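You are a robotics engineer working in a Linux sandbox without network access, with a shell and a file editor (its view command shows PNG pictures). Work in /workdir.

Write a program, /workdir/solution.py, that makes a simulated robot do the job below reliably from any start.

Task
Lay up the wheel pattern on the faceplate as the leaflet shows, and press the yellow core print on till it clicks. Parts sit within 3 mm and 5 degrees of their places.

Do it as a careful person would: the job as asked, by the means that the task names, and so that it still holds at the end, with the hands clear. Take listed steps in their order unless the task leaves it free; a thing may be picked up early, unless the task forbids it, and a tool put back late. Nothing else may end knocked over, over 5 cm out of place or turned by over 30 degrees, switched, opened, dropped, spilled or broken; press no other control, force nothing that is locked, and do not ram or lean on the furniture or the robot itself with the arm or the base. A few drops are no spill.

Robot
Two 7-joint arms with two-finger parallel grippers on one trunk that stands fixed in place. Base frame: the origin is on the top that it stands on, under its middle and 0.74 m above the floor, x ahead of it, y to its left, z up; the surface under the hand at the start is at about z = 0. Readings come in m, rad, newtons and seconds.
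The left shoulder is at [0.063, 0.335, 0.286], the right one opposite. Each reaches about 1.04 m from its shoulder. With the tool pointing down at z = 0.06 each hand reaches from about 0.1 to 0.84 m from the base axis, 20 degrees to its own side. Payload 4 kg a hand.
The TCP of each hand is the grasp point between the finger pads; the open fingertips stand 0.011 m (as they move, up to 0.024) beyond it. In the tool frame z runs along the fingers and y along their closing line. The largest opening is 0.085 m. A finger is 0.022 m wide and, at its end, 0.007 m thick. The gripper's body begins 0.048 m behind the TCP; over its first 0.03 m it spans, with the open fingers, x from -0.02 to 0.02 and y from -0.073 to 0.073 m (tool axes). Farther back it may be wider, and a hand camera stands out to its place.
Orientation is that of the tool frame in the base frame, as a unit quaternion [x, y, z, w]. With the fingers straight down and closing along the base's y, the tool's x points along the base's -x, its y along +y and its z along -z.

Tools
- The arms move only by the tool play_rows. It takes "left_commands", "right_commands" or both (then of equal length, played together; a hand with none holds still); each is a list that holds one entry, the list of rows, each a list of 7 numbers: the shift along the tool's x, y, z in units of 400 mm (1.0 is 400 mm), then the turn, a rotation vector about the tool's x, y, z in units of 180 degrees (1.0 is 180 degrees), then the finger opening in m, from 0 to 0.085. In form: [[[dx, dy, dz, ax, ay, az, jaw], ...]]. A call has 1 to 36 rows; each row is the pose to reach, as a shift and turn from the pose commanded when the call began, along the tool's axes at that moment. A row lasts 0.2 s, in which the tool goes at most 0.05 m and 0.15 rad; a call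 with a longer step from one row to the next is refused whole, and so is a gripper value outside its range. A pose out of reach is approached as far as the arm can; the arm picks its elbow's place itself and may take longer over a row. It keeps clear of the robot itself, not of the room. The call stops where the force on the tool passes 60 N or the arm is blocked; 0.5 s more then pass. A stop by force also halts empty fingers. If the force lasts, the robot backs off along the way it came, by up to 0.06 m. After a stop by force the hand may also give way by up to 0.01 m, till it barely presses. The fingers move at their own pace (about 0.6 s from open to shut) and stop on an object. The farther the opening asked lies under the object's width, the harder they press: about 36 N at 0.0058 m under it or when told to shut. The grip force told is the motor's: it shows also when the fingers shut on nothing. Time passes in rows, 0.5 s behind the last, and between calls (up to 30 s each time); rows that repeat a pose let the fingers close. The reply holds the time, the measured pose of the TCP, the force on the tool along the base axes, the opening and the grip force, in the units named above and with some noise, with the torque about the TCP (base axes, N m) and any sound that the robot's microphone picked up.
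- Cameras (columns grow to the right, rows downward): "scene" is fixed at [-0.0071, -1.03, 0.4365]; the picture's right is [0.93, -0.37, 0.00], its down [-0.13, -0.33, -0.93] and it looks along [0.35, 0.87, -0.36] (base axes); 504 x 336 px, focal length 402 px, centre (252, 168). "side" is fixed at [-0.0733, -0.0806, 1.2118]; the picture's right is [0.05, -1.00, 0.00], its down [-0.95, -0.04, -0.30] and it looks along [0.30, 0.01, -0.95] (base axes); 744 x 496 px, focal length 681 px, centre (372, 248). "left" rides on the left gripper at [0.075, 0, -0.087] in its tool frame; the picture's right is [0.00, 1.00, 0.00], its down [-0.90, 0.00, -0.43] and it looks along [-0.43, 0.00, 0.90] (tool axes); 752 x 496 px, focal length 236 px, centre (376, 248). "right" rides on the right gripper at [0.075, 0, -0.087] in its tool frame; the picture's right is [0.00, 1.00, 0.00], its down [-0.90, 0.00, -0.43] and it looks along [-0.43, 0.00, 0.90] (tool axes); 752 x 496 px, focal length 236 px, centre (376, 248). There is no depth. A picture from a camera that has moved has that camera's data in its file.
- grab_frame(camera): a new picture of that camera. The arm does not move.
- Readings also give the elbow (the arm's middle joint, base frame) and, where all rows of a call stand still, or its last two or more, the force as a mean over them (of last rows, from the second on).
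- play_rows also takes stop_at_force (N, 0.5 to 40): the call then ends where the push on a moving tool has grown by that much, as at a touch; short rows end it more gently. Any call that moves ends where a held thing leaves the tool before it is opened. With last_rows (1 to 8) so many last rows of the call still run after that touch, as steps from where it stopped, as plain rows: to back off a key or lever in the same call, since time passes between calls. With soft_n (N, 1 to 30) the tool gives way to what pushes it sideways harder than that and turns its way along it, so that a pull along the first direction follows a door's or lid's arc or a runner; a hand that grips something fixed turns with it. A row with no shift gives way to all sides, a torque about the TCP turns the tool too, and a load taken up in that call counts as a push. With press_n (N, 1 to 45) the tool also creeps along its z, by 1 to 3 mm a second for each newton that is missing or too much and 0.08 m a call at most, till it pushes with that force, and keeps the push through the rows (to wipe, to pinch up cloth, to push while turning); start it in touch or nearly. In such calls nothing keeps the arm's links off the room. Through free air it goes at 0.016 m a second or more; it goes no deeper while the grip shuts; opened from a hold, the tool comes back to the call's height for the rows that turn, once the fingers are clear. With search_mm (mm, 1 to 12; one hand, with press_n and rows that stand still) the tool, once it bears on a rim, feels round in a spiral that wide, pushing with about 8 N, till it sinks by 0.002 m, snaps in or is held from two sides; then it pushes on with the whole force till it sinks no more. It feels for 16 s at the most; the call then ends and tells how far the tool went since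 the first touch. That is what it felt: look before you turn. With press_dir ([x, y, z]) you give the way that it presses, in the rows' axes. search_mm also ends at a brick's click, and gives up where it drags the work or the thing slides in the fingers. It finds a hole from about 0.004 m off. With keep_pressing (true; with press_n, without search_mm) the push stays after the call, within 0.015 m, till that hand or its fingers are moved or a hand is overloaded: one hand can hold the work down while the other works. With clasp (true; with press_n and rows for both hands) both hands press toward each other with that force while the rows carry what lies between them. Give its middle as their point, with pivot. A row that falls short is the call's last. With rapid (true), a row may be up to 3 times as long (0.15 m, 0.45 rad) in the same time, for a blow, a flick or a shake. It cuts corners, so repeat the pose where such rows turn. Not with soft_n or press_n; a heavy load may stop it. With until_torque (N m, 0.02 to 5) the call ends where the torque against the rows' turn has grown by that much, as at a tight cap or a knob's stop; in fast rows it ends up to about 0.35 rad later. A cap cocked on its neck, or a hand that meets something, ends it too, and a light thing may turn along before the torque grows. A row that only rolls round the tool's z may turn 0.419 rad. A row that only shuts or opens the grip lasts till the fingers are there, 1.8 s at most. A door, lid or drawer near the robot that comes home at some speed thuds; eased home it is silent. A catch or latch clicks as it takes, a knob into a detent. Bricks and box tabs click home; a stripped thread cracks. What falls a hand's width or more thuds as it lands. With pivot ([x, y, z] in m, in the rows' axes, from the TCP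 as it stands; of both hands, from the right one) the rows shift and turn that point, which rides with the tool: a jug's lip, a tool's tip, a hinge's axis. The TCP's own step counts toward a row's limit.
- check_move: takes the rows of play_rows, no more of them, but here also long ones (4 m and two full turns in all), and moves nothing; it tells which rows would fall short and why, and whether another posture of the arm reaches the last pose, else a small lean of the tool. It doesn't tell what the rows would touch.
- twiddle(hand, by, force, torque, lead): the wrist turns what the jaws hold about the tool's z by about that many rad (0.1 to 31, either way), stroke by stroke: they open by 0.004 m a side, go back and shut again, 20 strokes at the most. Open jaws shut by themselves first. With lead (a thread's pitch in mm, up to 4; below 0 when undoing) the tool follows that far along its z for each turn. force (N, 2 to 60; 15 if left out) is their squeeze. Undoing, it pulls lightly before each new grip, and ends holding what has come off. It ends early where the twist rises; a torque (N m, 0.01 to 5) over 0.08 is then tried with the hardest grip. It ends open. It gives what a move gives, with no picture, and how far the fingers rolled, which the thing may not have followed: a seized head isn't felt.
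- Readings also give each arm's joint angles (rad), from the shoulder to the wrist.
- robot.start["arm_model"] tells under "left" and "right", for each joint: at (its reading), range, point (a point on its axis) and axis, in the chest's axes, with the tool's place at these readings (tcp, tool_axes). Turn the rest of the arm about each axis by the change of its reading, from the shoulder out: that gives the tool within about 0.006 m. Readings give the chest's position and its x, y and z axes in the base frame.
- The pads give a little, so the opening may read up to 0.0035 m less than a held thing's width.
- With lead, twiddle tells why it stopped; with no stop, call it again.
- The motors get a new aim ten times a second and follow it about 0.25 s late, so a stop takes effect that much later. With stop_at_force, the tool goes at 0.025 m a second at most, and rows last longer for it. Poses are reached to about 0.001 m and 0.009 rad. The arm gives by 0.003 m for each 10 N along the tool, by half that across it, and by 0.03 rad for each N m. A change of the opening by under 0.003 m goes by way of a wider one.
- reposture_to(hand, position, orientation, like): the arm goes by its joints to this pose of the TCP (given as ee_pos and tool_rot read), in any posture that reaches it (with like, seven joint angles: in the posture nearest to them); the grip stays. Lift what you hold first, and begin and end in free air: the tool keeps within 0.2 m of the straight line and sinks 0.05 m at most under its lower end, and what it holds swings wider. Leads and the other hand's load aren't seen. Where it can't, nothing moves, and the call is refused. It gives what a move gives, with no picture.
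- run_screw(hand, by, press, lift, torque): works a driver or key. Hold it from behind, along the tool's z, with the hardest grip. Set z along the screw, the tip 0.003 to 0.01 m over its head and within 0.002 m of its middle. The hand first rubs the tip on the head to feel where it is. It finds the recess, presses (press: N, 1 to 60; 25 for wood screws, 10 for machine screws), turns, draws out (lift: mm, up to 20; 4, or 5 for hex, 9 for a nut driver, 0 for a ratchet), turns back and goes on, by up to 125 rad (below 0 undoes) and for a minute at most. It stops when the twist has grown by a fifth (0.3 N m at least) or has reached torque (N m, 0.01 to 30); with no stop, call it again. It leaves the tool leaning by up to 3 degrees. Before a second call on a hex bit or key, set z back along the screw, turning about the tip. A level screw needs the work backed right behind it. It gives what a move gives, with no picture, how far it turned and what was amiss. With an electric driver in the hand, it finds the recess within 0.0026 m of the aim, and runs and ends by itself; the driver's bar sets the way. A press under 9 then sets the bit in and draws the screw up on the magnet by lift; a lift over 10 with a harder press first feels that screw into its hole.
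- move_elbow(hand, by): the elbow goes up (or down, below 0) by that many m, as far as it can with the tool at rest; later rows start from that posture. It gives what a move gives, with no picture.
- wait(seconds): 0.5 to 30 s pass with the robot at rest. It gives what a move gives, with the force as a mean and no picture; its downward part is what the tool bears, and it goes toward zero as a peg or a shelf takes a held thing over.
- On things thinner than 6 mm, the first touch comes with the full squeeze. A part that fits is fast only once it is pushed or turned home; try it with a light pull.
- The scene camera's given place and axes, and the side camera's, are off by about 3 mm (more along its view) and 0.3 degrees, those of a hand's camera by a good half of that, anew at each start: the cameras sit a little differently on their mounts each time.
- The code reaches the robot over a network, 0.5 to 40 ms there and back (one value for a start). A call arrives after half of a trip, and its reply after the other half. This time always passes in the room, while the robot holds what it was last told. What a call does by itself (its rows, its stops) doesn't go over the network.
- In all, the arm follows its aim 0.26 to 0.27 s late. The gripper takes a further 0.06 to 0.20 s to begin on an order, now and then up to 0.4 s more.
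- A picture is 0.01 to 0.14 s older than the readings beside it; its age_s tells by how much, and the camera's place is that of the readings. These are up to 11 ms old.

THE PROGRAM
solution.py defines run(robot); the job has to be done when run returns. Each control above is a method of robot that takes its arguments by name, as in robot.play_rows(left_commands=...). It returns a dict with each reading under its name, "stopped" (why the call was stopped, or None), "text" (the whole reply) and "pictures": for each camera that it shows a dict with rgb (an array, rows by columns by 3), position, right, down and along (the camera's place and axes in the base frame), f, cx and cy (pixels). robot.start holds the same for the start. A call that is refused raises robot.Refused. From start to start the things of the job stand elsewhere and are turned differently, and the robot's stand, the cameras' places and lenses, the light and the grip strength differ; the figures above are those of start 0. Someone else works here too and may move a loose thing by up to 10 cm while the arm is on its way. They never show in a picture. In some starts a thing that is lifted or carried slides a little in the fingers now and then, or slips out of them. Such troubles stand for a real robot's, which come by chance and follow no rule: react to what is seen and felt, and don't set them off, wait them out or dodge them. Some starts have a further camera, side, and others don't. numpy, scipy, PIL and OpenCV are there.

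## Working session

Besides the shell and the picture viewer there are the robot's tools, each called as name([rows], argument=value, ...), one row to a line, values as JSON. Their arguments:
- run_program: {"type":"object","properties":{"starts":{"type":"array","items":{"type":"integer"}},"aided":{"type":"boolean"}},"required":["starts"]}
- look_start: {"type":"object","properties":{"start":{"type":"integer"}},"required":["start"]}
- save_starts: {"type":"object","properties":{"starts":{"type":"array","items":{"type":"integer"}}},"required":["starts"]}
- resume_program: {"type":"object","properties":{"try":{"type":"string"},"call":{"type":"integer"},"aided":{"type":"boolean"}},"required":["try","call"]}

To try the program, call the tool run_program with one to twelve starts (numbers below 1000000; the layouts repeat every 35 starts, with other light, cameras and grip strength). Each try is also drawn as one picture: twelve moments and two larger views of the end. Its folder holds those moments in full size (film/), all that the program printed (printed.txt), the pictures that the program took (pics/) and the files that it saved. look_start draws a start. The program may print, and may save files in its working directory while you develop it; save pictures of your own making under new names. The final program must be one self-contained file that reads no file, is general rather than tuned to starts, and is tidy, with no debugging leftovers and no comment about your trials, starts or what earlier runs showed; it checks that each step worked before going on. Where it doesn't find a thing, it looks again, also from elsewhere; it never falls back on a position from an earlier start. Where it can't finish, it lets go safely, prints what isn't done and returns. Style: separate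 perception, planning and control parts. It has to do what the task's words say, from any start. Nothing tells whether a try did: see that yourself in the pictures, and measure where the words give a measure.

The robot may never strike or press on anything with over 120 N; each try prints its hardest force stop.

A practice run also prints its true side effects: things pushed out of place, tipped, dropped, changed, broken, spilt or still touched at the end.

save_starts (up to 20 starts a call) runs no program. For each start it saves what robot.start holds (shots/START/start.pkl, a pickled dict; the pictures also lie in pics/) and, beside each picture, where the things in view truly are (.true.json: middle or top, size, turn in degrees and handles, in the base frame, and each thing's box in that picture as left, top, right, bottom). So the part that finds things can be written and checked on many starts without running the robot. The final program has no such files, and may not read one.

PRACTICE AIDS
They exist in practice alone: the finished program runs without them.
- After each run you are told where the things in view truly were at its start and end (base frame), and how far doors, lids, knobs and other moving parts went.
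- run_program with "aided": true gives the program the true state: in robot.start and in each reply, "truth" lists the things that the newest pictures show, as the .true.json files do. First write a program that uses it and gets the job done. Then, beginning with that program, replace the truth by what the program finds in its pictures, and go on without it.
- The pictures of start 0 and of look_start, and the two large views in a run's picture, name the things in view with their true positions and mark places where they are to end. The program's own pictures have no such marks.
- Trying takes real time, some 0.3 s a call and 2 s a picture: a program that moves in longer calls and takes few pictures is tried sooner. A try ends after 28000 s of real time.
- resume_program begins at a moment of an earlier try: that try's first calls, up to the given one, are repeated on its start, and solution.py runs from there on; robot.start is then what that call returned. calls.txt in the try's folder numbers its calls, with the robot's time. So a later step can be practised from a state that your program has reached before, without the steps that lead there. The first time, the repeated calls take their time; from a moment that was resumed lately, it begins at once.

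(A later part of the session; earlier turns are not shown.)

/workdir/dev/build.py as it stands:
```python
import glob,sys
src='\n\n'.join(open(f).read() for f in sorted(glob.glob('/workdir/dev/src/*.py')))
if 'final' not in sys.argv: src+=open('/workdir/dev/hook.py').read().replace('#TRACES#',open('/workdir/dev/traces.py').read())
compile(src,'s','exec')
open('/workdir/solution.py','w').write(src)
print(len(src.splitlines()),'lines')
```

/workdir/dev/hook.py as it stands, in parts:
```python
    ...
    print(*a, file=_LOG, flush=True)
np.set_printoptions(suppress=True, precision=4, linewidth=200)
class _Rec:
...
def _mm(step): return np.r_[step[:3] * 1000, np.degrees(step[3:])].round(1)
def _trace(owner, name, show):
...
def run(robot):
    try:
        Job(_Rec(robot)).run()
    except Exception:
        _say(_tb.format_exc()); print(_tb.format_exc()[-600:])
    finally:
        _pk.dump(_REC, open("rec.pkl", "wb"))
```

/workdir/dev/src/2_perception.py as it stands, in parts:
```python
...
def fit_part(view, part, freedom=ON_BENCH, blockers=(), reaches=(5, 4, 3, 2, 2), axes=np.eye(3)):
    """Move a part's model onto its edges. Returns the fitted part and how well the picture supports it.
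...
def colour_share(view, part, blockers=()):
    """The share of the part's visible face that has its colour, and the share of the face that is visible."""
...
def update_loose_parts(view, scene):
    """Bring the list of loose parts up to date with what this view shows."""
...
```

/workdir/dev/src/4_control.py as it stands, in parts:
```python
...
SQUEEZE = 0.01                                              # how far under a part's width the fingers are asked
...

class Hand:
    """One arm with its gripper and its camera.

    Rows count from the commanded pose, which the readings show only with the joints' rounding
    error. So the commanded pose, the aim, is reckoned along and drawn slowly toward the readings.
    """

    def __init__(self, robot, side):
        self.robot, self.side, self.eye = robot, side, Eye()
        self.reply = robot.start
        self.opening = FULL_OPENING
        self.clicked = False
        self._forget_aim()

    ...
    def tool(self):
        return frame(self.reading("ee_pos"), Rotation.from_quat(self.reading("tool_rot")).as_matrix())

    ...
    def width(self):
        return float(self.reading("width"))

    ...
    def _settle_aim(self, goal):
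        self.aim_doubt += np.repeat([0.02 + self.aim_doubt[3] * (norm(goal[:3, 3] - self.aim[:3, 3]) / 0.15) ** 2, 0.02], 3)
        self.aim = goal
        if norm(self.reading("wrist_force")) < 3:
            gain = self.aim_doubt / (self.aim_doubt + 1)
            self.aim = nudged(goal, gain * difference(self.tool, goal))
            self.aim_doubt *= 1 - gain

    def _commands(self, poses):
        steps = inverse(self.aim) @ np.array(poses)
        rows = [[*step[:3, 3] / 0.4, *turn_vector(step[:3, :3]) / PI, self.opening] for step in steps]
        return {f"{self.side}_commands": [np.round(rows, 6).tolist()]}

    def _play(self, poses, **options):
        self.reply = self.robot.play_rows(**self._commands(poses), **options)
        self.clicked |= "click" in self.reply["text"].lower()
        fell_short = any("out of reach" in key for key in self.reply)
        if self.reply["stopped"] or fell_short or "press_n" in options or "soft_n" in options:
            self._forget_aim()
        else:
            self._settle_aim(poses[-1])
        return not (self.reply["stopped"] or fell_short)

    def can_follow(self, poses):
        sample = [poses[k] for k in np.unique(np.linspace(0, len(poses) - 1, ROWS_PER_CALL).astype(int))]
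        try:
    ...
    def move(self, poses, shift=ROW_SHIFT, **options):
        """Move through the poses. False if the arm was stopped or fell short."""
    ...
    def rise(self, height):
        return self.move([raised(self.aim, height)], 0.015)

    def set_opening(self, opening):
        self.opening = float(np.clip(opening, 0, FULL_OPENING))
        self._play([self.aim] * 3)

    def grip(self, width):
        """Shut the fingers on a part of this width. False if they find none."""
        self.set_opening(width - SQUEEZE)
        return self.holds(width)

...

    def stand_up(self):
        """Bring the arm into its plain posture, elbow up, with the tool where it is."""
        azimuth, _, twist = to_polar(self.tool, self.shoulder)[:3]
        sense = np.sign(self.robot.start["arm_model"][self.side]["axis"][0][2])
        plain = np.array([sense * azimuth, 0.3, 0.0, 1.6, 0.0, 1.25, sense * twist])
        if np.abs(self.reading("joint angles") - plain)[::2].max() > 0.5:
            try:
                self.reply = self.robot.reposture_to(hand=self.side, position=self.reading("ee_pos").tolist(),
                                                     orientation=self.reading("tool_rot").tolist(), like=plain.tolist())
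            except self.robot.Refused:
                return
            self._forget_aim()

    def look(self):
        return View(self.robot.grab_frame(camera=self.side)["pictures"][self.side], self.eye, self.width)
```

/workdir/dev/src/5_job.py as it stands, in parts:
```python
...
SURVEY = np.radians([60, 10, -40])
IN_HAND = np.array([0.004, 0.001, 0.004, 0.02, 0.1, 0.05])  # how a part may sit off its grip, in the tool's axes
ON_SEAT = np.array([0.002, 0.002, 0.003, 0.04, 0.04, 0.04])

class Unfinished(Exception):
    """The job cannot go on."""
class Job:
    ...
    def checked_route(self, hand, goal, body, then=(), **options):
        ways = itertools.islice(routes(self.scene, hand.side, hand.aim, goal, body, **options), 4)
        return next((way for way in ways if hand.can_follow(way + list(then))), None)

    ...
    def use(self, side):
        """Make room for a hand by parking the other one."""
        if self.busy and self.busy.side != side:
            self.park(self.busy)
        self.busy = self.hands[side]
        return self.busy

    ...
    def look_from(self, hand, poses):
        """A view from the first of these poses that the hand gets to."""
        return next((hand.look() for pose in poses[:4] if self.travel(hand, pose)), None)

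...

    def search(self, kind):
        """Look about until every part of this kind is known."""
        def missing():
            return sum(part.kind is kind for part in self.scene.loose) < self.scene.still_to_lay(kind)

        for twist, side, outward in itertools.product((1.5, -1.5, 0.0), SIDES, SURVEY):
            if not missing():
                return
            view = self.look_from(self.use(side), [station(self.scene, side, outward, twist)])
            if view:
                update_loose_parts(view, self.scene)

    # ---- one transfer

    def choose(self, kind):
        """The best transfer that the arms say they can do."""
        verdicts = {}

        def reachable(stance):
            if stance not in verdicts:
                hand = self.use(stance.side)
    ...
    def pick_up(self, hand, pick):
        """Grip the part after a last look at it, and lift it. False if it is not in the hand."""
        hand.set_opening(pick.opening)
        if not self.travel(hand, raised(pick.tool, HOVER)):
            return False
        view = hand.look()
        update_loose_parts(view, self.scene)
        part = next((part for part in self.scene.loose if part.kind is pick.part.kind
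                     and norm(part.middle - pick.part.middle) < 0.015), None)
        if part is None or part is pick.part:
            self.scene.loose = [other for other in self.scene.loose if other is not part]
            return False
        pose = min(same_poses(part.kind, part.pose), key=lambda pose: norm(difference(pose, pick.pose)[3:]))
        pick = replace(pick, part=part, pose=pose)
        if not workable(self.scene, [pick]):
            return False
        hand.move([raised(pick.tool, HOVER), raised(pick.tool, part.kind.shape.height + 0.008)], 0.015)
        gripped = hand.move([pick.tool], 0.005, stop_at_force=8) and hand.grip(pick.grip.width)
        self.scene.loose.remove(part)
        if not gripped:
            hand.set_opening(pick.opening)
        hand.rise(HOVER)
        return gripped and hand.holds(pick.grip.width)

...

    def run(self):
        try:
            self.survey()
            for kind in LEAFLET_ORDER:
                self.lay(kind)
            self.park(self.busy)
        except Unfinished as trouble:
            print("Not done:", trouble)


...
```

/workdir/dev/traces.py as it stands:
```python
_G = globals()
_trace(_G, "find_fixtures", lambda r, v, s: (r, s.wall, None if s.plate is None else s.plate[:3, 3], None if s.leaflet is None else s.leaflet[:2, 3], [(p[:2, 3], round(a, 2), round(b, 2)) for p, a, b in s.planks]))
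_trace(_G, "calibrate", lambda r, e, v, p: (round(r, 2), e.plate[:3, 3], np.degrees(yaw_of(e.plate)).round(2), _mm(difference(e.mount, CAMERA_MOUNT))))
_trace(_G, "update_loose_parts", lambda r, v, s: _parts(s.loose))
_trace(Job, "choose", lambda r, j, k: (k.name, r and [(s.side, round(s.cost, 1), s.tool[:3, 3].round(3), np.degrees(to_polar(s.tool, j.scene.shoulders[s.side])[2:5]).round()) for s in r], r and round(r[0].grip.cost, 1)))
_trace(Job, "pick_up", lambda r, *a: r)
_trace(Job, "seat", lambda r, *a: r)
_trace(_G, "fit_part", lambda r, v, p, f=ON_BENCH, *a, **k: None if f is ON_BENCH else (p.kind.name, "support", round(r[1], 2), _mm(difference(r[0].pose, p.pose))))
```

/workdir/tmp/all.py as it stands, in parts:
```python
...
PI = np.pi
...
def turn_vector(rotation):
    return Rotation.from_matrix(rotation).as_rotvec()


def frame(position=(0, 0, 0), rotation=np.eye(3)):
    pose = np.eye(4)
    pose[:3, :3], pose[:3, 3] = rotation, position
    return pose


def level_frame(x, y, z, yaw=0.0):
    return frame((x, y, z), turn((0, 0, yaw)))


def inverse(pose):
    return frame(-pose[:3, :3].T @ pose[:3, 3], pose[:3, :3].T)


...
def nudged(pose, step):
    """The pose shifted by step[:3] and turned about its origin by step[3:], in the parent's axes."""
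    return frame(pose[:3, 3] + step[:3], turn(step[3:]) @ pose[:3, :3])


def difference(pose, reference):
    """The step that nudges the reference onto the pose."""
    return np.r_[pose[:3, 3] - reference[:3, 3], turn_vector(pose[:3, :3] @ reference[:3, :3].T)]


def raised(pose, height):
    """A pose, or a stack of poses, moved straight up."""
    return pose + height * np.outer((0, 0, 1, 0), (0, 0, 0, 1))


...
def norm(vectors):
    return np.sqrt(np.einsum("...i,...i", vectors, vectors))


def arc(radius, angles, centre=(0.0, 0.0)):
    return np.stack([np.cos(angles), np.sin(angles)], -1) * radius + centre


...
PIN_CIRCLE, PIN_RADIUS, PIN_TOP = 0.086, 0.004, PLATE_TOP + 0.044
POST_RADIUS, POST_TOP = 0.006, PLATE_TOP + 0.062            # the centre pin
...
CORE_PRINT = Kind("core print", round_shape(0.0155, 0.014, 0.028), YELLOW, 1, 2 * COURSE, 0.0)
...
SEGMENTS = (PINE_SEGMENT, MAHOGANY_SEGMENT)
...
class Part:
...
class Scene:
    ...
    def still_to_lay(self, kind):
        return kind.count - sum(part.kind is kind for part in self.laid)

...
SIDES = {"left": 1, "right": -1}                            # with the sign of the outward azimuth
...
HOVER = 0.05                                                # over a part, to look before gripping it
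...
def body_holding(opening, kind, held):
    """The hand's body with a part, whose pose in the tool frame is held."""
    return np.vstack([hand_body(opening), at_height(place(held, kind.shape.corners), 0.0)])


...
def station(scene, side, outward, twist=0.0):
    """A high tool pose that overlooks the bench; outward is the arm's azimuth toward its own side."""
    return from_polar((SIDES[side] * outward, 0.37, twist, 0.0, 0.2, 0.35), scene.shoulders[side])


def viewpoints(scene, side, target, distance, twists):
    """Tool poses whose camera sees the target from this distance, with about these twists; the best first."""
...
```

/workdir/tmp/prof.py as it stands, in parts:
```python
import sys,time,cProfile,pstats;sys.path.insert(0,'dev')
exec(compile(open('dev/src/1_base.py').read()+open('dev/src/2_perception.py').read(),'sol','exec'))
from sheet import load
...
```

View /workdir/tmp/a.png

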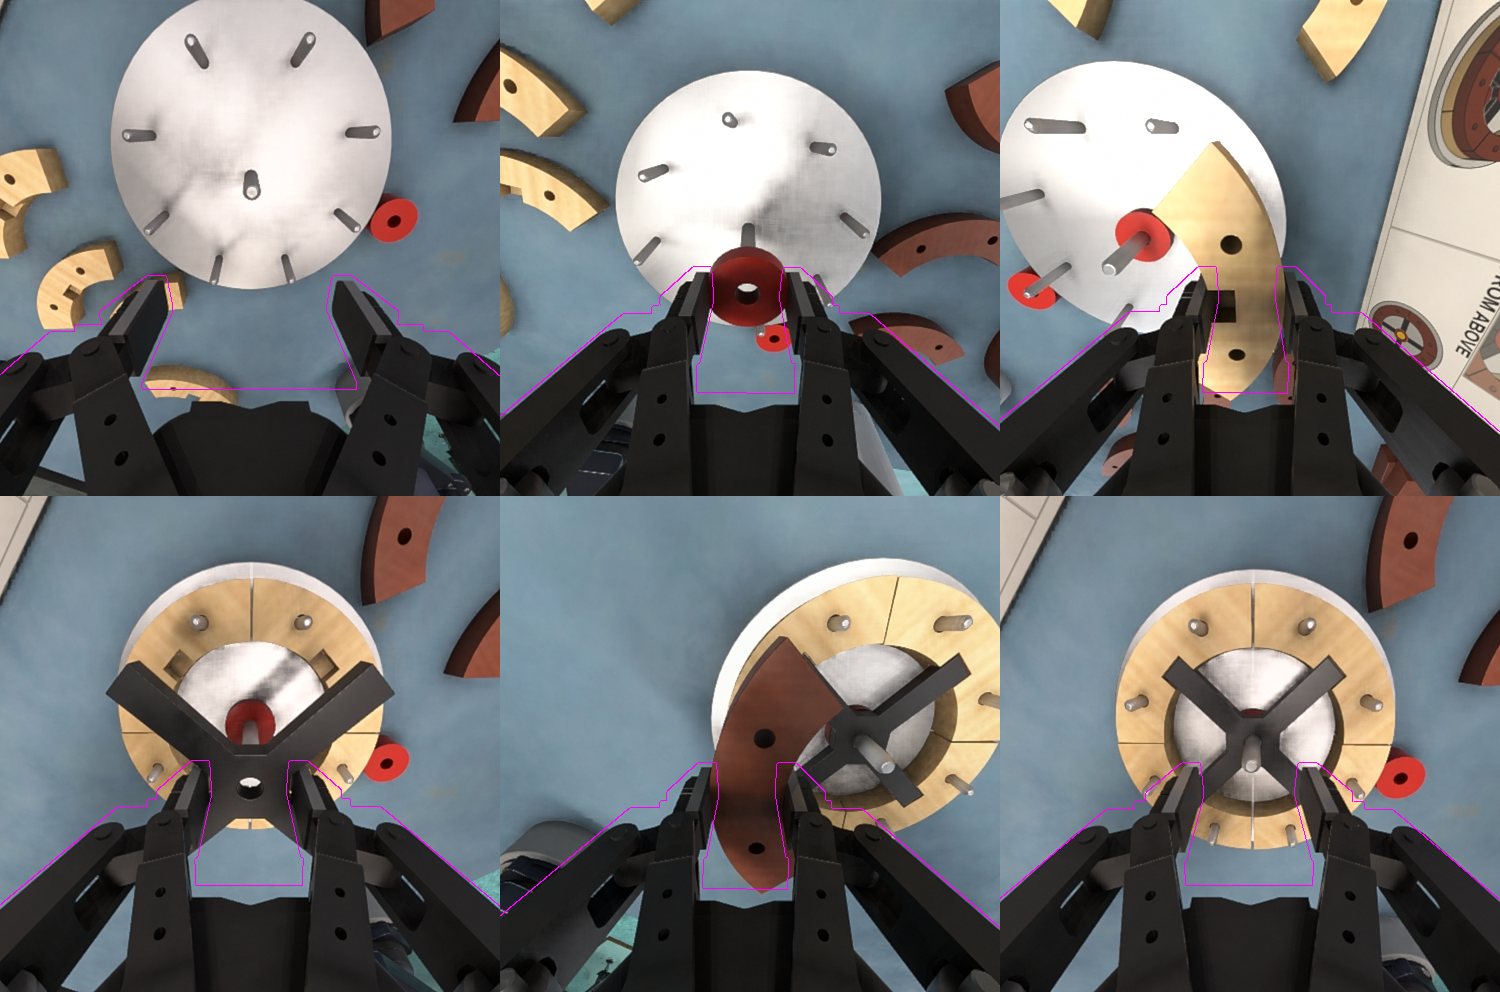

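View /workdir/tmp/b.png

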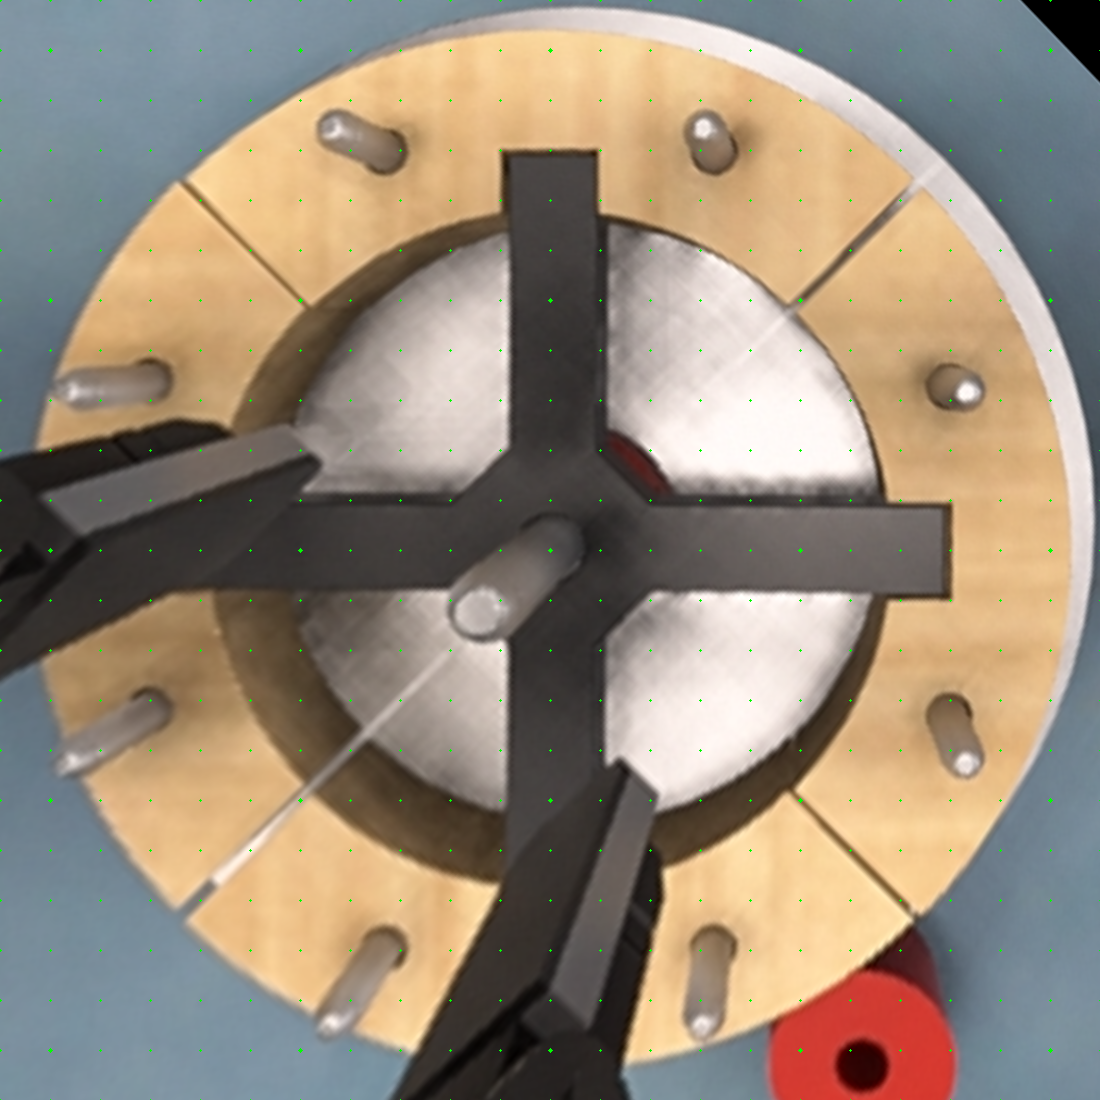

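```bash
cd /workdir; python - <<'E'
p='dev/src/4_control.py'; s=open(p).read()
s=s.replace('''        steps = inverse(self.aim) @ np.array(poses)
        rows = [[*step[:3, 3] / 0.4, *turn_vector(step[:3, :3]) / PI, self.opening] for step in steps]
        return''','''        rows, angles = [], np.zeros(3)
        for step in inverse(self.aim) @ np.array(poses):
            short = turn_vector(step[:3, :3])
            long = short * (1 - 2 * PI / max(norm(short), 1e-9))
            angles = long if norm(short) > 0.5 and norm(long - angles) < norm(short - angles) else short
            rows.append([*step[:3, 3] / 0.4, *angles / PI, self.opening])
        return''')
s=s.replace('''class Hand:
''','''class Slipped(Exception):
    """The part has left the fingers."""


class Hand:
''')
s=s.replace('''        self.clicked = False
''','''        self.load, self.load_width = None, None             # the held part, its pose in the tool frame
        self.clicked = False
''')
s=s.replace('''            self._settle_aim(poses[-1])
        return not''','''            self._settle_aim(poses[-1])
        if self.load and self.width < self.load_width - 0.7 * SQUEEZE:
            self.load = None
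            raise Slipped
        return not''')
a=s.index('    def grip(self'); b=s.index('    def stand_up')
s=s[:a]+'''    def grip(self, kind, grip):
        """Shut the fingers on a part. False if they do not find its width."""
        self.set_opening(grip.width - SQUEEZE)
        if abs(self.width - grip.width) < 0.005:
            self.load, self.load_width = Part(kind, inverse(grip.tool)), self.width
        return self.load is not None

    def let_go(self, opening):
        self.load = None
        self.set_opening(opening)

    def wiggle(self, centre, force):
        """Press down lightly while circling and rocking about an upright axis through the centre."""
        about = frame(centre)
        poses = [about @ level_frame(*arc(0.0009, 1.3 * phase), 0.0, 0.025 * np.sin(phase)) @ inverse(about) @ self.aim
                 for phase in np.arange(20) * PI / 5]
        self._play(poses + [self.aim] * 3, press_n=force, press_dir=(-self.aim[2, :3]).tolist())

'''+s[b:]
open(p,'w').write(s)

p='dev/src/2_perception.py'; s=open(p).read()
s+='''

# ---- the part in the hand

IN_HAND = np.array([0.004, 0.001, 0.004, 0.02, 0.1, 0.05])  # how a part may sit off its grip, in the tool's axes


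def find_held_part(view, load):
    """The held part with its pose in the tool frame, sought around where it was last. None if it is not made out."""
    best = (0.0, None)
    slides = sorted(itertools.product((0, -1, 1, -2, 2), (0, 1, -1, 2), (0, -1, 1, -2, 2)), key=lambda s: norm(np.array(s)))
    for along, down, pitch in slides:
        guess = view.tool @ nudged(load.pose, np.array([0.005 * along, 0, 0.004 * down, 0, 0.15 * pitch, 0]))
        part, support = fit_part(view, Part(load.kind, guess), IN_HAND, reaches=(6, 4, 3, 2, 2), axes=view.tool[:3, :3])
        if support > best[0] and colour_share(view, part)[0] > 0.7:
            best = (support, part)
        if best[0] > 0.9:
            break
    return Part(load.kind, inverse(view.tool) @ best[1].pose) if best[0] > 0.65 else None
'''
open(p,'w').write(s)

p='dev/src/5_job.py'; s=open(p).read()
s=s.replace('''IN_HAND = np.array([0.004, 0.001, 0.004, 0.02, 0.1, 0.05])  # how a part may sit off its grip, in the tool's axes
''','')
a=s.index('    def search(self'); b=s.index('    # ---- one transfer')
s=s[:a]+'''    def look_at(self, point, distance=0.22):
        """Bring the loose parts around a point up to date."""
        for side in sorted(SIDES, key=lambda side: self.hands[side] is not self.busy):
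            poses = viewpoints(self.scene, side, point, distance, np.radians([0, 45, -45, 90, -90]))
            view = poses and self.look_from(self.use(side), poses)
            if view:
                return update_loose_parts(view, self.scene)

    def search(self, kind):
        """Look about until every part of this kind is known."""
        def missing():
            return sum(part.kind is kind for part in self.scene.loose) < self.scene.still_to_lay(kind)

        for part in sorted(self.scene.loose, key=lambda part: -part.doubt):
            if missing() and part.kind is not kind and part.kind.colour == kind.colour:
                self.look_at(part.middle)
        for twist, side, outward in itertools.product((1.5, -1.5, 0.0), SIDES, SURVEY):
            if not missing():
                return
            view = self.look_from(self.use(side), [station(self.scene, side, outward, twist)])
            if view:
                update_loose_parts(view, self.scene)

'''+s[b:]
a=s.index('        gripped = hand.move([pick.tool]'); b=s.index('    def run(self):')
s=s[:a]+'''        if not (hand.move([pick.tool], 0.005, stop_at_force=8) and hand.grip(part.kind, pick.grip)):
            hand.set_opening(pick.opening)
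        self.scene.loose.remove(part)
        hand.rise(HOVER)
        return hand.load is not None

    def carry(self, hand, pose):
        """Carry the held part to a pose and see how it sits in the fingers there. False if either fails."""
        body = body_holding(round(hand.load_width, 3), hand.load.kind, hand.load.pose)
        way = self.checked_route(hand, pose @ inverse(hand.load.pose), body, stay_low=True)
        if way is None or not hand.move(way, 0.03):
            return False
        load = find_held_part(hand.look(), hand.load)
        hand.load = load or hand.load
        return load is not None

    def seat(self, hand, put):
        """Carry the held part to its seat and lower it onto the pins."""
        kind = put.part.kind
        target = hand.eye.plate @ inverse(self.scene.plate) @ put.pose
        over_pins = (PIN_TOP if kind in SEGMENTS else POST_TOP) - target[2, 3]
        for attempt in range(3):
            if not self.carry(hand, raised(target, over_pins + 0.025)):
                return False
            goal = target @ inverse(hand.load.pose)
            hand.move([raised(goal, over_pins + 0.025), raised(goal, over_pins + 0.005)], 0.01)
            hand.clicked = False
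            hand.move([raised(goal, -0.012 if kind is CORE_PRINT else -0.003)], 0.005, stop_at_force=35 if kind is CORE_PRINT else 7)
            if 0.002 < hand.tool[2, 3] - goal[2, 3] < over_pins - 0.006:
                hand.wiggle(target[:3, 3], 5)
            if hand.tool[2, 3] - goal[2, 3] < 0.002:
                break
            hand.move([raised(goal, over_pins + 0.025)], 0.01)
        else:
            return False
        if kind in SEGMENTS:
            hand.move([frame(0.0015 * target[:3, 0]) @ raised(goal, hand.tool[2, 3] - goal[2, 3])])
        hand.let_go(put.opening)
        hand.rise(over_pins + 0.015)
        view = hand.look()
        part, support = fit_part(view, Part(kind, target), ON_SEAT)
        self.scene.laid.append(Part(kind, put.pose))
        return True

    def set_down(self, hand, put):
        if not self.carry(hand, raised(put.pose, HOVER)):
            raise Unfinished("no way to put the part down")
        hand.move([raised(put.pose @ inverse(hand.load.pose), -0.003)], 0.005, stop_at_force=5)
        self.scene.loose.append(Part(put.part.kind, hand.tool @ hand.load.pose))
        hand.let_go(put.opening)
        hand.rise(HOVER)

    def lay(self, kind):
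        for _ in range(4 * kind.count + 4):
            if not self.scene.still_to_lay(kind):
                return
            self.search(kind)
            chain = self.choose(kind)
            if chain is None:
                raise Unfinished(f"no grip reaches the {kind.name}")
            pick, put = chain[:2]
            hand = self.use(pick.side)
            try:
                if not self.pick_up(hand, pick):
                    continue
                if len(chain) > 2:
                    self.set_down(hand, put)
                elif not self.seat(hand, put):
                    self.set_down(hand, pick)
            except Slipped:
                below = hand.tool[:3, 3] * (1, 1, 0)
                hand.look()
                hand.set_opening(pick.opening)
                hand.rise(HOVER)
                hand.look()
                self.look_at(below)
        raise Unfinished(f"the {kind.name} does not go on")

'''+s[b:]
open(p,'w').write(s)
E
cat >> dev/traces.py <<'E'
_trace(_G, "find_held_part", lambda r, v, l: None if r is None else _mm(difference(r.pose, l.pose)))
E
sed -i 's/None if f is ON_BENCH else/None if f is not ON_SEAT else/' dev/traces.py
python - <<'E'
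p='/workdir/dev/traces.py'; s=open(p).read()
s=s.replace('lambda r, v, l: None if r is None else _mm(difference(r.pose, l.pose))','lambda r, v, l: "NOT MADE OUT" if r is None else _mm(difference(r.pose, l.pose))')
open(p,'w').write(s)
p='/workdir/dev/hook.py'; s=open(p).read()
s=s.replace('np.set_printoptions(suppress=True, precision=4, linewidth=200)','np.set_printoptions(suppress=True, precision=4, linewidth=200, legacy="1.25")')
open(p,'w').write(s)
E
python dev/build.py
```

```text
1550 lines
```

run_program(starts=[0,1,2,3], aided=true)

```text
start 0: the program ran to its end; ended at 557 s after 306 calls; force stops 0; side effects: none; picture: runs/008_start0/film.png
truly, at the start (base frame, m): notched pine segment middle [0.193, 0.179, 0.012], turned -75.0 degrees; mahogany segment middle [0.255, -0.328, 0.012], turned 2.0 degrees; notched pine segment middle [0.331, 0.108, 0.012], turned 0.0 degrees; mahogany segment middle [0.38, -0.299, 0.012], turned 23.0 degrees; notched pine segment middle [0.407, 0.128, 0.012], turned 1.0 degrees; mahogany segment middle [0.495, -0.3, 0.012], turned 180.0 degrees; notched pine segment middle [0.498, 0.083, 0.012], turned -1.0 degrees; mahogany segment middle [0.247, -0.493, 0.012], turned 127.0 degrees; spoke cross middle [0.377, 0.399, 0.006], turned 123.0 degrees; low hub middle [0.365, -0.421, 0.006], turned 18.0 degrees; tall hub middle [0.222, -0.165, 0.012], turned 19.0 degrees; core print middle [0.468, -0.45, 0.014], turned -71.0 degrees; leaflet middle [0.659, -0.1, 0.133], turned -90.0 degrees
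truly, at the end (base frame, m): notched pine segment middle [0.273, -0.1, 0.04], turned 180.0 degrees; mahogany segment middle [0.404, -0.046, 0.064], turned 45.0 degrees; notched pine segment middle [0.35, -0.177, 0.04], turned -90.0 degrees; mahogany segment middle [0.296, -0.045, 0.064], turned 135.0 degrees; notched pine segment middle [0.427, -0.1, 0.04], turned 0.0 degrees; mahogany segment middle [0.296, -0.155, 0.064], turned -135.0 degrees; notched pine segment middle [0.35, -0.023, 0.04], turned 90.0 degrees; mahogany segment middle [0.404, -0.155, 0.064], turned -45.0 degrees; spoke cross middle [0.35, -0.1, 0.046], turned 90.0 degrees; low hub middle [0.351, -0.101, 0.034], turned 15.0 degrees; tall hub middle [0.35, -0.101, 0.064], turned 49.0 degrees; core print middle [0.35, -0.1, 0.09], turned -67.0 degrees

start 1: the program ran to its end; ended at 445 s after 274 calls; force stops 0; side effects: none; picture: runs/008_start1/film.png
truly, at the start (base frame, m): notched pine segment middle [0.268, 0.022, 0.012], turned -17.0 degrees; mahogany segment middle [0.092, -0.508, 0.012], turned 147.0 degrees; notched pine segment middle [0.113, -0.086, 0.012], turned -167.0 degrees; mahogany segment middle [0.29, -0.385, 0.012], turned 31.0 degrees; notched pine segment middle [0.395, 0.026, 0.012], turned 175.0 degrees; mahogany segment middle [0.44, -0.704, 0.012], turned 136.0 degrees; notched pine segment middle [0.499, -0.04, 0.012], turned -1.0 degrees; mahogany segment middle [0.507, -0.433, 0.012], turned -7.0 degrees; spoke cross middle [0.431, 0.284, 0.006], turned -151.0 degrees; low hub middle [0.497, -0.267, 0.006], turned -41.0 degrees; tall hub middle [0.31, -0.5, 0.012], turned 87.0 degrees; core print middle [0.311, -0.56, 0.014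], turned 110.0 degrees; leaflet middle [0.659, -0.196, 0.133], turned -90.0 degrees; mahogany plank middle [0.7, -0.712, 0.039], turned -92.0 degrees
truly, at the end (base frame, m): notched pine segment middle [0.426, -0.2, 0.04], turned 0.0 degrees; mahogany segment middle [0.295, -0.254, 0.064], turned -135.0 degrees; notched pine segment middle [0.273, -0.199, 0.04], turned -180.0 degrees; mahogany segment middle [0.404, -0.146, 0.064], turned 45.0 degrees; notched pine segment middle [0.35, -0.123, 0.04], turned 90.0 degrees; mahogany segment middle [0.295, -0.146, 0.064], turned 135.0 degrees; notched pine segment middle [0.35, -0.277, 0.04], turned -90.0 degrees; mahogany segment middle [0.404, -0.255, 0.064], turned -45.0 degrees; spoke cross middle [0.351, -0.2, 0.046], turned 180.0 degrees; low hub middle [0.351, -0.2, 0.034], turned -42.0 degrees; tall hub middle [0.35, -0.2, 0.064], turned 100.0 degrees; core print middle [0.35, -0.2, 0.09], turned 109.0 degrees; flange clip middle [0.35, 0.98, 0.022], turned -90.0 degrees

start 2: the program ran to its end; ended at 478 s after 286 calls; force stops 0; side effects: none; picture: runs/008_start2/film.png
truly, at the start (base frame, m): notched pine segment middle [0.272, 0.204, 0.012], turned -21.0 degrees; mahogany segment middle [0.222, -0.092, 0.012], turned 5.0 degrees; notched pine segment middle [0.498, 0.073, 0.012], turned -8.0 degrees; mahogany segment middle [0.343, -0.201, 0.012], turned -32.0 degrees; notched pine segment middle [0.41, 0.211, 0.012], turned 4.0 degrees; mahogany segment middle [0.48, -0.385, 0.012], turned -3.0 degrees; notched pine segment middle [0.593, 0.321, 0.012], turned -52.0 degrees; mahogany segment middle [0.541, -0.241, 0.012], turned -98.0 degrees; spoke cross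 middle [0.251, 0.431, 0.006], turned -59.0 degrees; low hub middle [0.234, -0.357, 0.006], turned -85.0 degrees; tall hub middle [0.214, -0.21, 0.012], turned -168.0 degrees; core print middle [0.474, -0.089, 0.014], turned 44.0 degrees; leaflet middle [0.663, 0.023, 0.133], turned -90.0 degrees
truly, at the end (base frame, m): notched pine segment middle [0.35, -0.077, 0.04], turned -90.0 degrees; mahogany segment middle [0.404, 0.054, 0.064], turned 45.0 degrees; notched pine segment middle [0.427, -0.001, 0.04], turned 0.0 degrees; mahogany segment middle [0.405, -0.054, 0.064], turned -45.0 degrees; notched pine segment middle [0.351, 0.076, 0.04], turned 90.0 degrees; mahogany segment middle [0.296, 0.054, 0.064], turned 135.0 degrees; notched pine segment middle [0.273, 0.0, 0.04], turned 180.0 degrees; mahogany segment middle [0.296, -0.055, 0.064], turned -135.0 degrees; spoke cross middle [0.35, -0.001, 0.046], turned -91.0 degrees; low hub middle [0.351, 0.0, 0.034], turned -70.0 degrees; tall hub middle [0.35, -0.001, 0.064], turned -168.0 degrees; core print middle [0.35, 0.0, 0.09], turned 43.0 degrees

start 3: the program ran to its end; ended at 547 s after 305 calls; force stops 0; side effects: none; picture: runs/008_start3/film.png
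truly, at the start (base frame, m): notched pine segment middle [0.054, 0.155, 0.012], turned 156.0 degrees; mahogany segment middle [0.389, -0.421, 0.012], turned 128.0 degrees; notched pine segment middle [0.192, 0.308, 0.012], turned -6.0 degrees; mahogany segment middle [0.204, -0.181, 0.012], turned -166.0 degrees; notched pine segment middle [0.37, 0.306, 0.012], turned 31.0 degrees; mahogany segment middle [0.297, -0.139, 0.012], turned -2.0 degrees; notched pine segment middle [0.386, 0.122, 0.012], turned 177.0 degrees; mahogany segment middle [0.402, -0.179, 0.012], turned 2.0 degrees; spoke cross middle [0.436, 0.542, 0.006], turned -83.0 degrees; low hub middle [0.094, -0.228, 0.006], turned 174.0 degrees; tall hub middle [0.131, -0.058, 0.012], turned -160.0 degrees; core print middle [0.283, -0.314, 0.014], turned -41.0 degrees; leaflet middle [0.555, 0.039, 0.133], turned -90.0 degrees; mahogany plank middle [0.6, -0.462, 0.039], turned -92.0 degrees; mahogany plank middle [0.6, -0.47, 0.013], turned -87.0 degrees
truly, at the end (base frame, m): notched pine segment middle [0.25, 0.126, 0.04], turned 90.0 degrees; mahogany segment middle [0.196, -0.005, 0.064], turned -135.0 degrees; notched pine segment middle [0.25, -0.027, 0.04], turned -90.0 degrees; mahogany segment middle [0.195, 0.104, 0.064], turned 135.0 degrees; notched pine segment middle [0.326, 0.049, 0.04], turned 0.0 degrees; mahogany segment middle [0.305, 0.104, 0.064], turned 45.0 degrees; notched pine segment middle [0.173, 0.05, 0.04], turned 180.0 degrees; mahogany segment middle [0.305, -0.004, 0.064], turned -45.0 degrees; spoke cross middle [0.25, 0.049, 0.046], turned -90.0 degrees; low hub middle [0.25, 0.049, 0.034], turned -155.0 degrees; tall hub middle [0.251, 0.05, 0.064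], turned -165.0 degrees; core print middle [0.25, 0.05, 0.09], turned -41.0 degrees
```

```bash
cd /workdir; cat > dev/brief.sh <<'E'
#!/bin/bash
# brief view of a run's log
grep -vE "^  [0-9]+ pic|update_loose|^  [0-9]+ play . [0-9]+  t .*\]\s*$|stop_at_force': 8\}.*\]\s*$|^pick_up.*True|^seat.*True" "$1"/log.txt | sed -E 's/ q \[[^]]*\]//; s/\(right hand\)|\(left hand\)//; s/the force on the tool changed by as much as was asked.*/FORCE/; s/array//g' | cut -c1-${2:-210}
E
chmod +x dev/brief.sh; for i in 0 1; do dev/brief.sh runs/008_start$i; echo; done
```

```text
  3 repo r 0  t 24.7 [0.2117, -0.599, 0.3498] w 0.0852 F [0.5, -0.3, -0.8]  
find_fixtures [0.6s] (True, 0.78, ([ 0.352, -0.1  ,  0.028]), ([ 0.564, -0.1  ]), [(([ 0.7165, -0.6216]), 0.06, 0.14)])
calibrate [1.0s] (1.0, ([ 0.3497, -0.0999,  0.028 ]), -0.08, ([-1.4,  0. , -0.3,  0. , -0.1,  0. ]))
  30 repo l 0  t 83.6 [0.2149, 0.7052, 0.3491] w 0.0851 F [-0.1, 0.0, 0.6]  
calibrate [1.3s] (1.0, ([ 0.3499, -0.1007,  0.028 ]), -0.12, ([ 0.5,  1.5, -0.7,  0.1,  0. , -0. ]))
choose [1.1s] ('low hub', [('right', 0.2, ([ 0.366, -0.422,  0.024]), ([32., -0.,  0.])), ('right', 0.4, ([ 0.35 , -0.101,  0.052]), ([-23.,   0.,   0.]))], 0.0)
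find_held_part [0.0s] [-1.3  0.   1.1 -0.  -0.5 -0. ]
  54 play r 15 {'stop_at_force': 7} t 129.2 [0.3503, -0.1005, 0.0518] w 0.0422 F [-1.0, 0.4, 1.3] stopped in row 15 : FORCE
fit_part [0.0s] ('low hub', 'support', 0.87, ([-0.4, -0.5, -2.1, -0.5,  0.9, -0. ]))
choose [2.1s] ('pine segment', [('right', 0.3, ([0.418, 0.128, 0.027]), ([39.,  0.,  0.])), ('right', 0.4, ([ 0.436, -0.101,  0.055]), ([59.,  0.,  0.]))], 0.0)
find_held_part [0.0s] [-0.3  0.4 -0.1  0.  -0.3 -0.1]
  72 play r 12 {'stop_at_force': 7} t 155.7 [0.4354, -0.1008, 0.0547] w 0.0369 F [0.9, 0.2, 0.5] stopped in row 12 : FORCE
fit_part [0.0s] ('pine segment', 'support', 0.94, ([ 0.8,  0.2,  0.2, -0. , -0.7, -0. ]))
choose [1.5s] ('pine segment', [('right', 0.3, ([0.34 , 0.107, 0.027]), ([33.,  0., -0.])), ('right', 0.3, ([ 0.35 , -0.187,  0.055]), ([-26.,   0.,   0.]))], 0.0)
find_held_part [0.0s] [ 0.8  0.4 -0.5  0.2 -0.1 -0.5]
  91 play r 12 {'stop_at_force': 7} t 183.1 [0.3491, -0.1863, 0.0542] w 0.037 F [0.5, -0.9, 0.2] stopped in row 12 : FORCE
fit_part [0.0s] ('pine segment', 'support', 0.89, ([ 0.4, -0.9,  0. , -0.7,  0.4,  0.2]))
choose [1.1s] ('pine segment', [('left', 0.3, ([0.508, 0.082, 0.027]), ([-62.,   0.,   0.])), ('left', 0.4, ([ 0.35 , -0.015,  0.055]), ([50.,  0.,  0.]))], 0.0)
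find_held_part [0.0s] [-0.  -0.3 -0.1 -0.3  0.1  0.1]
  113 play l 12 {'stop_at_force': 7} t 224.0 [0.3494, -0.0145, 0.055] w 0.0368 F [-0.5, 1.4, 4.7]  
fit_part [0.0s] ('pine segment', 'support', 0.91, ([ 1. ,  1.1,  1.7,  0.7, -0.5, -0.2]))
choose [0.6s] ('pine segment', [('right', 0.6, ([0.191, 0.168, 0.027]), ([117.,  -0.,   0.])), ('right', 0.3, ([ 0.264, -0.1  ,  0.055]), ([42.,  0.,  0.]))], 0.0)
find_held_part [0.0s] [-0.3 -0.3 -0.1 -0.1  0.   0.1]
  135 play r 12 {'stop_at_force': 7} t 264.2 [0.2649, -0.1001, 0.0549] w 0.0369 F [-0.5, -0.2, -0.5] stopped in row 12 : FORCE
fit_part [0.0s] ('pine segment', 'support', 0.92, ([-0.9, -0. , -0.2, -0.4, -0. , -0.2]))
choose [0.5s] ('spoke cross', [('left', 0.2, ([0.377, 0.399, 0.024]), ([-25.,   0.,  -0.])), ('left', 0.4, ([ 0.35 , -0.101,  0.064]), ([11.,  0.,  0.]))], 0.0)
pick_up [0.3s] False
choose [0.5s] ('spoke cross', [('left', 0.2, ([0.437, 0.324, 0.024]), ([-7.,  0.,  0.])), ('left', 0.4, ([ 0.35 , -0.101,  0.064]), ([11.,  0.,  0.]))], 0.0)
find_held_part [0.0s] [-0.3  0.1 -0.2 -0.4 -0.2 -0.1]
  173 play l 13 {'stop_at_force': 7} t 324.9 [0.3502, -0.1004, 0.0633] w 0.0464 F [0.2, 0.5, 4.3]  
fit_part [0.0s] ('spoke cross', 'support', 0.86, ([ 1. , -1. ,  3.1,  0.1, -0.2, -0.4]))
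choose [1.9s] ('mahogany segment', [('right', 0.2, ([ 0.389, -0.296,  0.027]), ([-73.,   0.,   0.])), ('right', 0.3, ([ 0.289, -0.04 ,  0.079]), ([-7.,  0.,  0.]))], 0.0)
find_held_part [0.0s] [-1.  -0.4 -0.1  0.2 -0.3 -0.3]
  193 play r 7 {'stop_at_force': 7} t 362.6 [0.2901, -0.0394, 0.0787] w 0.0368 F [0.0, 0.3, 0.1] stopped in row 7 : FORCE
fit_part [0.0s] ('mahogany segment', 'support', 0.97, ([-0.7,  0.6, -0.6,  0.2,  0.2, -0.3]))
choose [1.6s] ('mahogany segment', [('right', 0.3, ([ 0.485, -0.3  ,  0.027]), ([-94.,   0.,   0.])), ('right', 0.3, ([ 0.289, -0.161,  0.079]), ([-81.,   0.,   0.]))], 0.0)
find_held_part [0.0s] [-0.2  0.4  0.1  0.1 -0.1 -0.2]
  212 play r 7 {'stop_at_force': 7} t 391.4 [0.2895, -0.1607, 0.0786] w 0.0367 F [0.5, 0.4, 0.9] stopped in row 7 : FORCE
fit_part [0.0s] ('mahogany segment', 'support', 0.96, ([-0. , -0.3, -0.6,  0.3, -0.2, -0.2]))
choose [0.9s] ('mahogany segment', [('left', 0.4, ([ 0.265, -0.326,  0.029]), ([-18.,  -0.,  10.])), ('left', 0.3, ([ 0.409, -0.038,  0.081]), ([ 2., -0., 10.]))], 0.3)
find_held_part [0.0s] [-0.9 -0.4  0.1 -0.1 -0.1 -0.4]
  234 play l 7 {'stop_at_force': 7} t 432.3 [0.409, -0.0389, 0.0807] w 0.0368 F [0.4, 0.8, 3.7]  
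fit_part [0.0s] ('mahogany segment', 'support', 0.99, ([ 0.2,  0.4, -0.3, -0.3,  0.5, -0.1]))
choose [0.5s] ('mahogany segment', [('right', 0.6, ([ 0.243, -0.484,  0.029]), ([-115.,   -0.,   10.])), ('right', 0.3, ([ 0.409, -0.163,  0.081]), ([22.,  0., 10.]))], 0.3)
find_held_part [0.0s] [-1.4  0.3  0.5  0.6 -0.6  0.7]
  256 play r 7 {'stop_at_force': 7} t 468.1 [0.4094, -0.162, 0.0808] w 0.0372 F [0.4, 0.2, 0.8] stopped in row 7 : FORCE
fit_part [0.0s] ('mahogany segment', 'support', 0.99, ([ 0.2, -0.2, -0.5,  0.5,  0.6, -0. ]))
choose [1.3s] ('tall hub', [('left', 0.5, ([ 0.222, -0.166,  0.029]), ([-78.,   0.,   0.])), ('left', 0.3, ([ 0.35 , -0.101,  0.081]), ([-64.,   0.,   0.]))], 0.0)
find_held_part [0.0s] [ 0.9 -0.   0.7  0.1  0.5 -0. ]
  281 play l 11 {'stop_at_force': 7} t 511.1 [0.35, -0.1002, 0.0814] w 0.0437 F [-0.1, 0.3, 1.4] stopped in row 11 : FORCE
fit_part [0.0s] ('tall hub', 'support', 0.9, ([-0.3, -0.4, -0.7,  0.3,  0.1, -0. ]))
choose [1.1s] ('core print', [('right', 0.2, ([ 0.467, -0.451,  0.03 ]), ([31.,  0., -0.])), ('right', 0.3, ([ 0.35 , -0.101,  0.106]), ([-23.,   0.,   0.]))], 0.0)
find_held_part [0.0s] [ 0.3  0.2 -0.8 -0.4  1.1  0. ]
  301 play r 8 {'stop_at_force': 35} t 546.3 [0.3512, -0.1, 0.0995] w 0.0309 F [-0.3, -0.3, 13.7]  {'heard': 'snap'}
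fit_part [0.0s] ('core print', 'support', 0.85, ([ 1.1,  0.3,  1.4,  0.4, -1.2, -0. ]))

  2 repo l 0  t 9.2 [0.2576, 0.5897, 0.3493] w 0.0852 F [-0.9, 0.2, 0.0]  
  4 repo r 0  t 14.6 [0.1946, -0.6154, 0.3497] w 0.0853 F [0.2, 0.4, -0.3]  
find_fixtures [0.6s] (True, 0.784, ([ 0.348, -0.196,  0.028]), ([ 0.564, -0.196]), [(([ 0.7208, -0.7458]), 0.06, 0.15)])
calibrate [1.2s] (1.0, ([ 0.3505, -0.1993,  0.028 ]), 0.14, ([ 1.7, -0.8, -0.2, -0. ,  0.1, -0. ]))
  31 repo l 0  t 71.4 [0.2163, 0.7042, 0.3488] w 0.0852 F [0.4, 0.2, 0.3]  
calibrate [1.3s] (0.99, ([ 0.3496, -0.2   ,  0.028 ]), -0.01, ([-3. ,  0.7,  4.9, -0. ,  0.2, -0. ]))
choose [0.9s] ('low hub', [('right', 0.2, ([ 0.496, -0.266,  0.024]), ([-23.,  -0.,  -0.])), ('right', 0.4, ([ 0.35 , -0.2  ,  0.052]), ([-39.,   0.,   0.]))], 0.0)
find_held_part [0.0s] [-1.1  0.1  1.7  0.1 -0.8  0. ]
  55 play r 16 {'stop_at_force': 7} t 111.1 [0.3509, -0.2, 0.0521] w 0.043 F [-0.2, 1.1, 0.8] stopped in row 16 : FORCE
fit_part [0.0s] ('low hub', 'support', 0.87, ([-0.3,  0.3, -2. , -0.1,  1.2, -0. ]))
choose [1.8s] ('pine segment', [('right', 0.2, ([0.276, 0.019, 0.027]), ([15.,  0., -0.])), ('right', 0.3, ([ 0.436, -0.2  ,  0.055]), ([71.,  0.,  0.]))], 0.0)
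find_held_part [0.0s] [-0.4  0.5  0.3  0.3 -0.5 -0. ]
  73 play r 12 {'stop_at_force': 7} t 139.2 [0.4351, -0.1997, 0.0551] w 0.0369 F [-0.3, 0.2, 1.0] stopped in row 12 : FORCE
fit_part [0.0s] ('pine segment', 'support', 0.93, ([ 0.5,  0.2, -0.3, -0.4, -0.3,  0.2]))
choose [1.3s] ('pine segment', [('right', 0.3, ([0.385, 0.027, 0.027]), ([37., -0., -0.])), ('right', 0.3, ([ 0.35 , -0.114,  0.055]), ([-37.,   0.,   0.]))], 0.0)
find_held_part [0.0s] [-0.4 -0.2  0.6 -0.2 -0.3 -0.1]
  92 play r 12 {'stop_at_force': 7} t 166.4 [0.3498, -0.1146, 0.0555] w 0.037 F [-0.7, 0.0, 2.2] stopped in row 12 : FORCE
fit_part [0.0s] ('pine segment', 'support', 0.91, ([ 0.2,  1. ,  0.1,  0.5,  0.2, -0.1]))
choose [0.7s] ('pine segment', [('right', 0.3, ([ 0.509, -0.039,  0.027]), ([56., -0., -0.])), ('right', 0.3, ([ 0.35 , -0.286,  0.055]), ([-9.,  0.,  0.]))], 0.0)
find_held_part [0.0s] [-0.5  0.5  0.1  0.1  0.1  0.3]
  111 play r 12 {'stop_at_force': 7} t 192.9 [0.3507, -0.2856, 0.055] w 0.0366 F [-1.1, 0.1, 0.2] stopped in row 12 : FORCE
fit_part [0.0s] ('pine segment', 'support', 0.9, ([-0.2, -1.2,  0.1, -0.7,  0.4,  0. ]))
choose [0.4s] ('pine segment', [('left', 0.8, ([ 0.102, -0.088,  0.027]), ([ 7., -0.,  0.])), ('left', 0.4, ([ 0.264, -0.2  ,  0.055]), ([-21.,   0.,   0.]))], 0.0)
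find_held_part [0.0s] [ 0.9  0.5 -0.4  0.3 -0.1 -0.6]
  133 play l 12 {'stop_at_force': 7} t 229.6 [0.2647, -0.1985, 0.0549] w 0.0366 F [-0.3, -0.5, 1.1] stopped in row 12 : FORCE
fit_part [0.0s] ('pine segment', 'support', 0.9, ([-0.5,  0.6,  0.2,  0.1, -0.1,  0.3]))
choose [0.5s] ('spoke cross', [('left', 0.2, ([0.43 , 0.285, 0.024]), ([-9., -0., -0.])), ('left', 0.4, ([ 0.35 , -0.2  ,  0.064]), ([16.,  0.,  0.]))], 0.0)
find_held_part [0.0s] [-0.2  0.2 -0.4 -0.5 -0.1 -0.2]
  152 play l 13 {'stop_at_force': 7} t 257.9 [0.3507, -0.2002, 0.0633] w 0.0468 F [-3.7, 0.5, 4.6]  
fit_part [0.0s] ('spoke cross', 'support', 0.87, ([ 1.1, -0.6,  1.8,  0.4, -0.3, -0.2]))
choose [1.9s] ('mahogany segment', [('right', 0.3, ([ 0.432, -0.696,  0.027]), ([91.,  0.,  0.])), ('right', 0.3, ([ 0.289, -0.139,  0.079]), ([5., 0., 0.]))], 0.0)
find_held_part [0.0s] [-0.1 -0.3  1.1  0.2  0.1  0.1]
  173 play r 7 {'stop_at_force': 7} t 299.3 [0.2888, -0.1393, 0.0794] w 0.0364 F [0.3, 0.1, -1.2] stopped in row 7 : FORCE
fit_part [0.0s] ('mahogany segment', 'support', 0.96, ([-0.6,  0.2, -0.7, -0.2,  0.3, -0.1]))
choose [1.0s] ('mahogany segment', [('right', 0.3, ([ 0.516, -0.434,  0.027]), ([96., -0.,  0.])), ('right', 0.3, ([ 0.41 , -0.261,  0.079]), ([34.,  0.,  0.]))], 0.0)
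find_held_part [0.4s] [ 0.2  0.7  1.7 -0.1 -0.4 -0.4]
  192 play r 7 {'stop_at_force': 7} t 323.8 [0.4095, -0.2603, 0.08] w 0.0368 F [0.1, 0.1, 0.7] stopped in row 7 : FORCE
fit_part [0.0s] ('mahogany segment', 'support', 0.95, ([ 0.1, -0.6, -0.7, -0.2,  0.7,  0.2]))
choose [0.7s] ('mahogany segment', [('right', 0.2, ([ 0.298, -0.382,  0.029]), ([-38.,  -0., -10.])), ('right', 0.3, ([ 0.412, -0.141,  0.081]), ([-66.,  -0., -10.]))], 0.5)
find_held_part [0.0s] [-0.  -0.4  0.6  0.  -0.1 -0.1]
  211 play r 7 {'stop_at_force': 7} t 349.5 [0.4123, -0.141, 0.0808] w 0.037 F [0.5, -0.4, 1.5] stopped in row 7 : FORCE
fit_part [0.0s] ('mahogany segment', 'support', 0.93, ([-0.1,  1. , -0.5,  0.5,  0.1,  0.1]))
choose [0.3s] ('mahogany segment', [('right', 0.4, ([ 0.08 , -0.508,  0.029]), ([-25.,  -0., -20.])), ('right', 0.3, ([ 0.293, -0.265,  0.081]), ([-43.,  -0., -20.]))], 1.0)
find_held_part [0.0s] [ 0.6  0.7  0.4  0.5 -0.3  0.1]
  231 play r 7 {'stop_at_force': 7} t 381.2 [0.2929, -0.2635, 0.0817] w 0.0371 F [0.7, -0.4, 0.7] stopped in row 7 : FORCE
fit_part [0.0s] ('mahogany segment', 'support', 0.9, ([-1.1, -0. , -0.5,  1. , -0.7, -0.2]))
choose [0.9s] ('tall hub', [('right', 0.2, ([ 0.31 , -0.5  ,  0.029]), ([-26.,  -0.,   0.])), ('right', 0.2, ([ 0.35 , -0.2  ,  0.081]), ([-69.,   0.,   0.]))], 0.0)
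find_held_part [0.0s] [-0.3  0.2 -0.1  0.1 -0.1 -0. ]
  250 play r 11 {'stop_at_force': 7} t 406.9 [0.3501, -0.1994, 0.08] w 0.042 F [0.2, 0.2, 0.7] stopped in row 11 : FORCE
fit_part [0.0s] ('tall hub', 'support', 0.92, ([-0.1,  0.9, -0.7,  0.2,  0.4,  0. ]))
choose [0.8s] ('core print', [('right', 0.2, ([ 0.31, -0.56,  0.03]), ([28., -0.,  0.])), ('right', 0.3, ([ 0.35 , -0.2  ,  0.106]), ([-39.,   0.,   0.]))], 0.0)
find_held_part [0.0s] [ 2.   0.1 -1.2  0.5  1.  -0.1]
  268 play r 8 {'stop_at_force': 35} t 432.9 [0.3497, -0.1999, 0.0993] w 0.0309 F [-1.8, -2.5, 15.6]  {'heard': 'snap'}
fit_part [0.0s] ('core print', 'support', 0.87, ([ 1. , -0.7,  1.6, -0.5, -0.6, -0. ]))
  274 repo r 0  t 444.6 [0.2341, -0.7112, 0.349] w 0.04 F [-0.2, 0.0, -0.5]  
```

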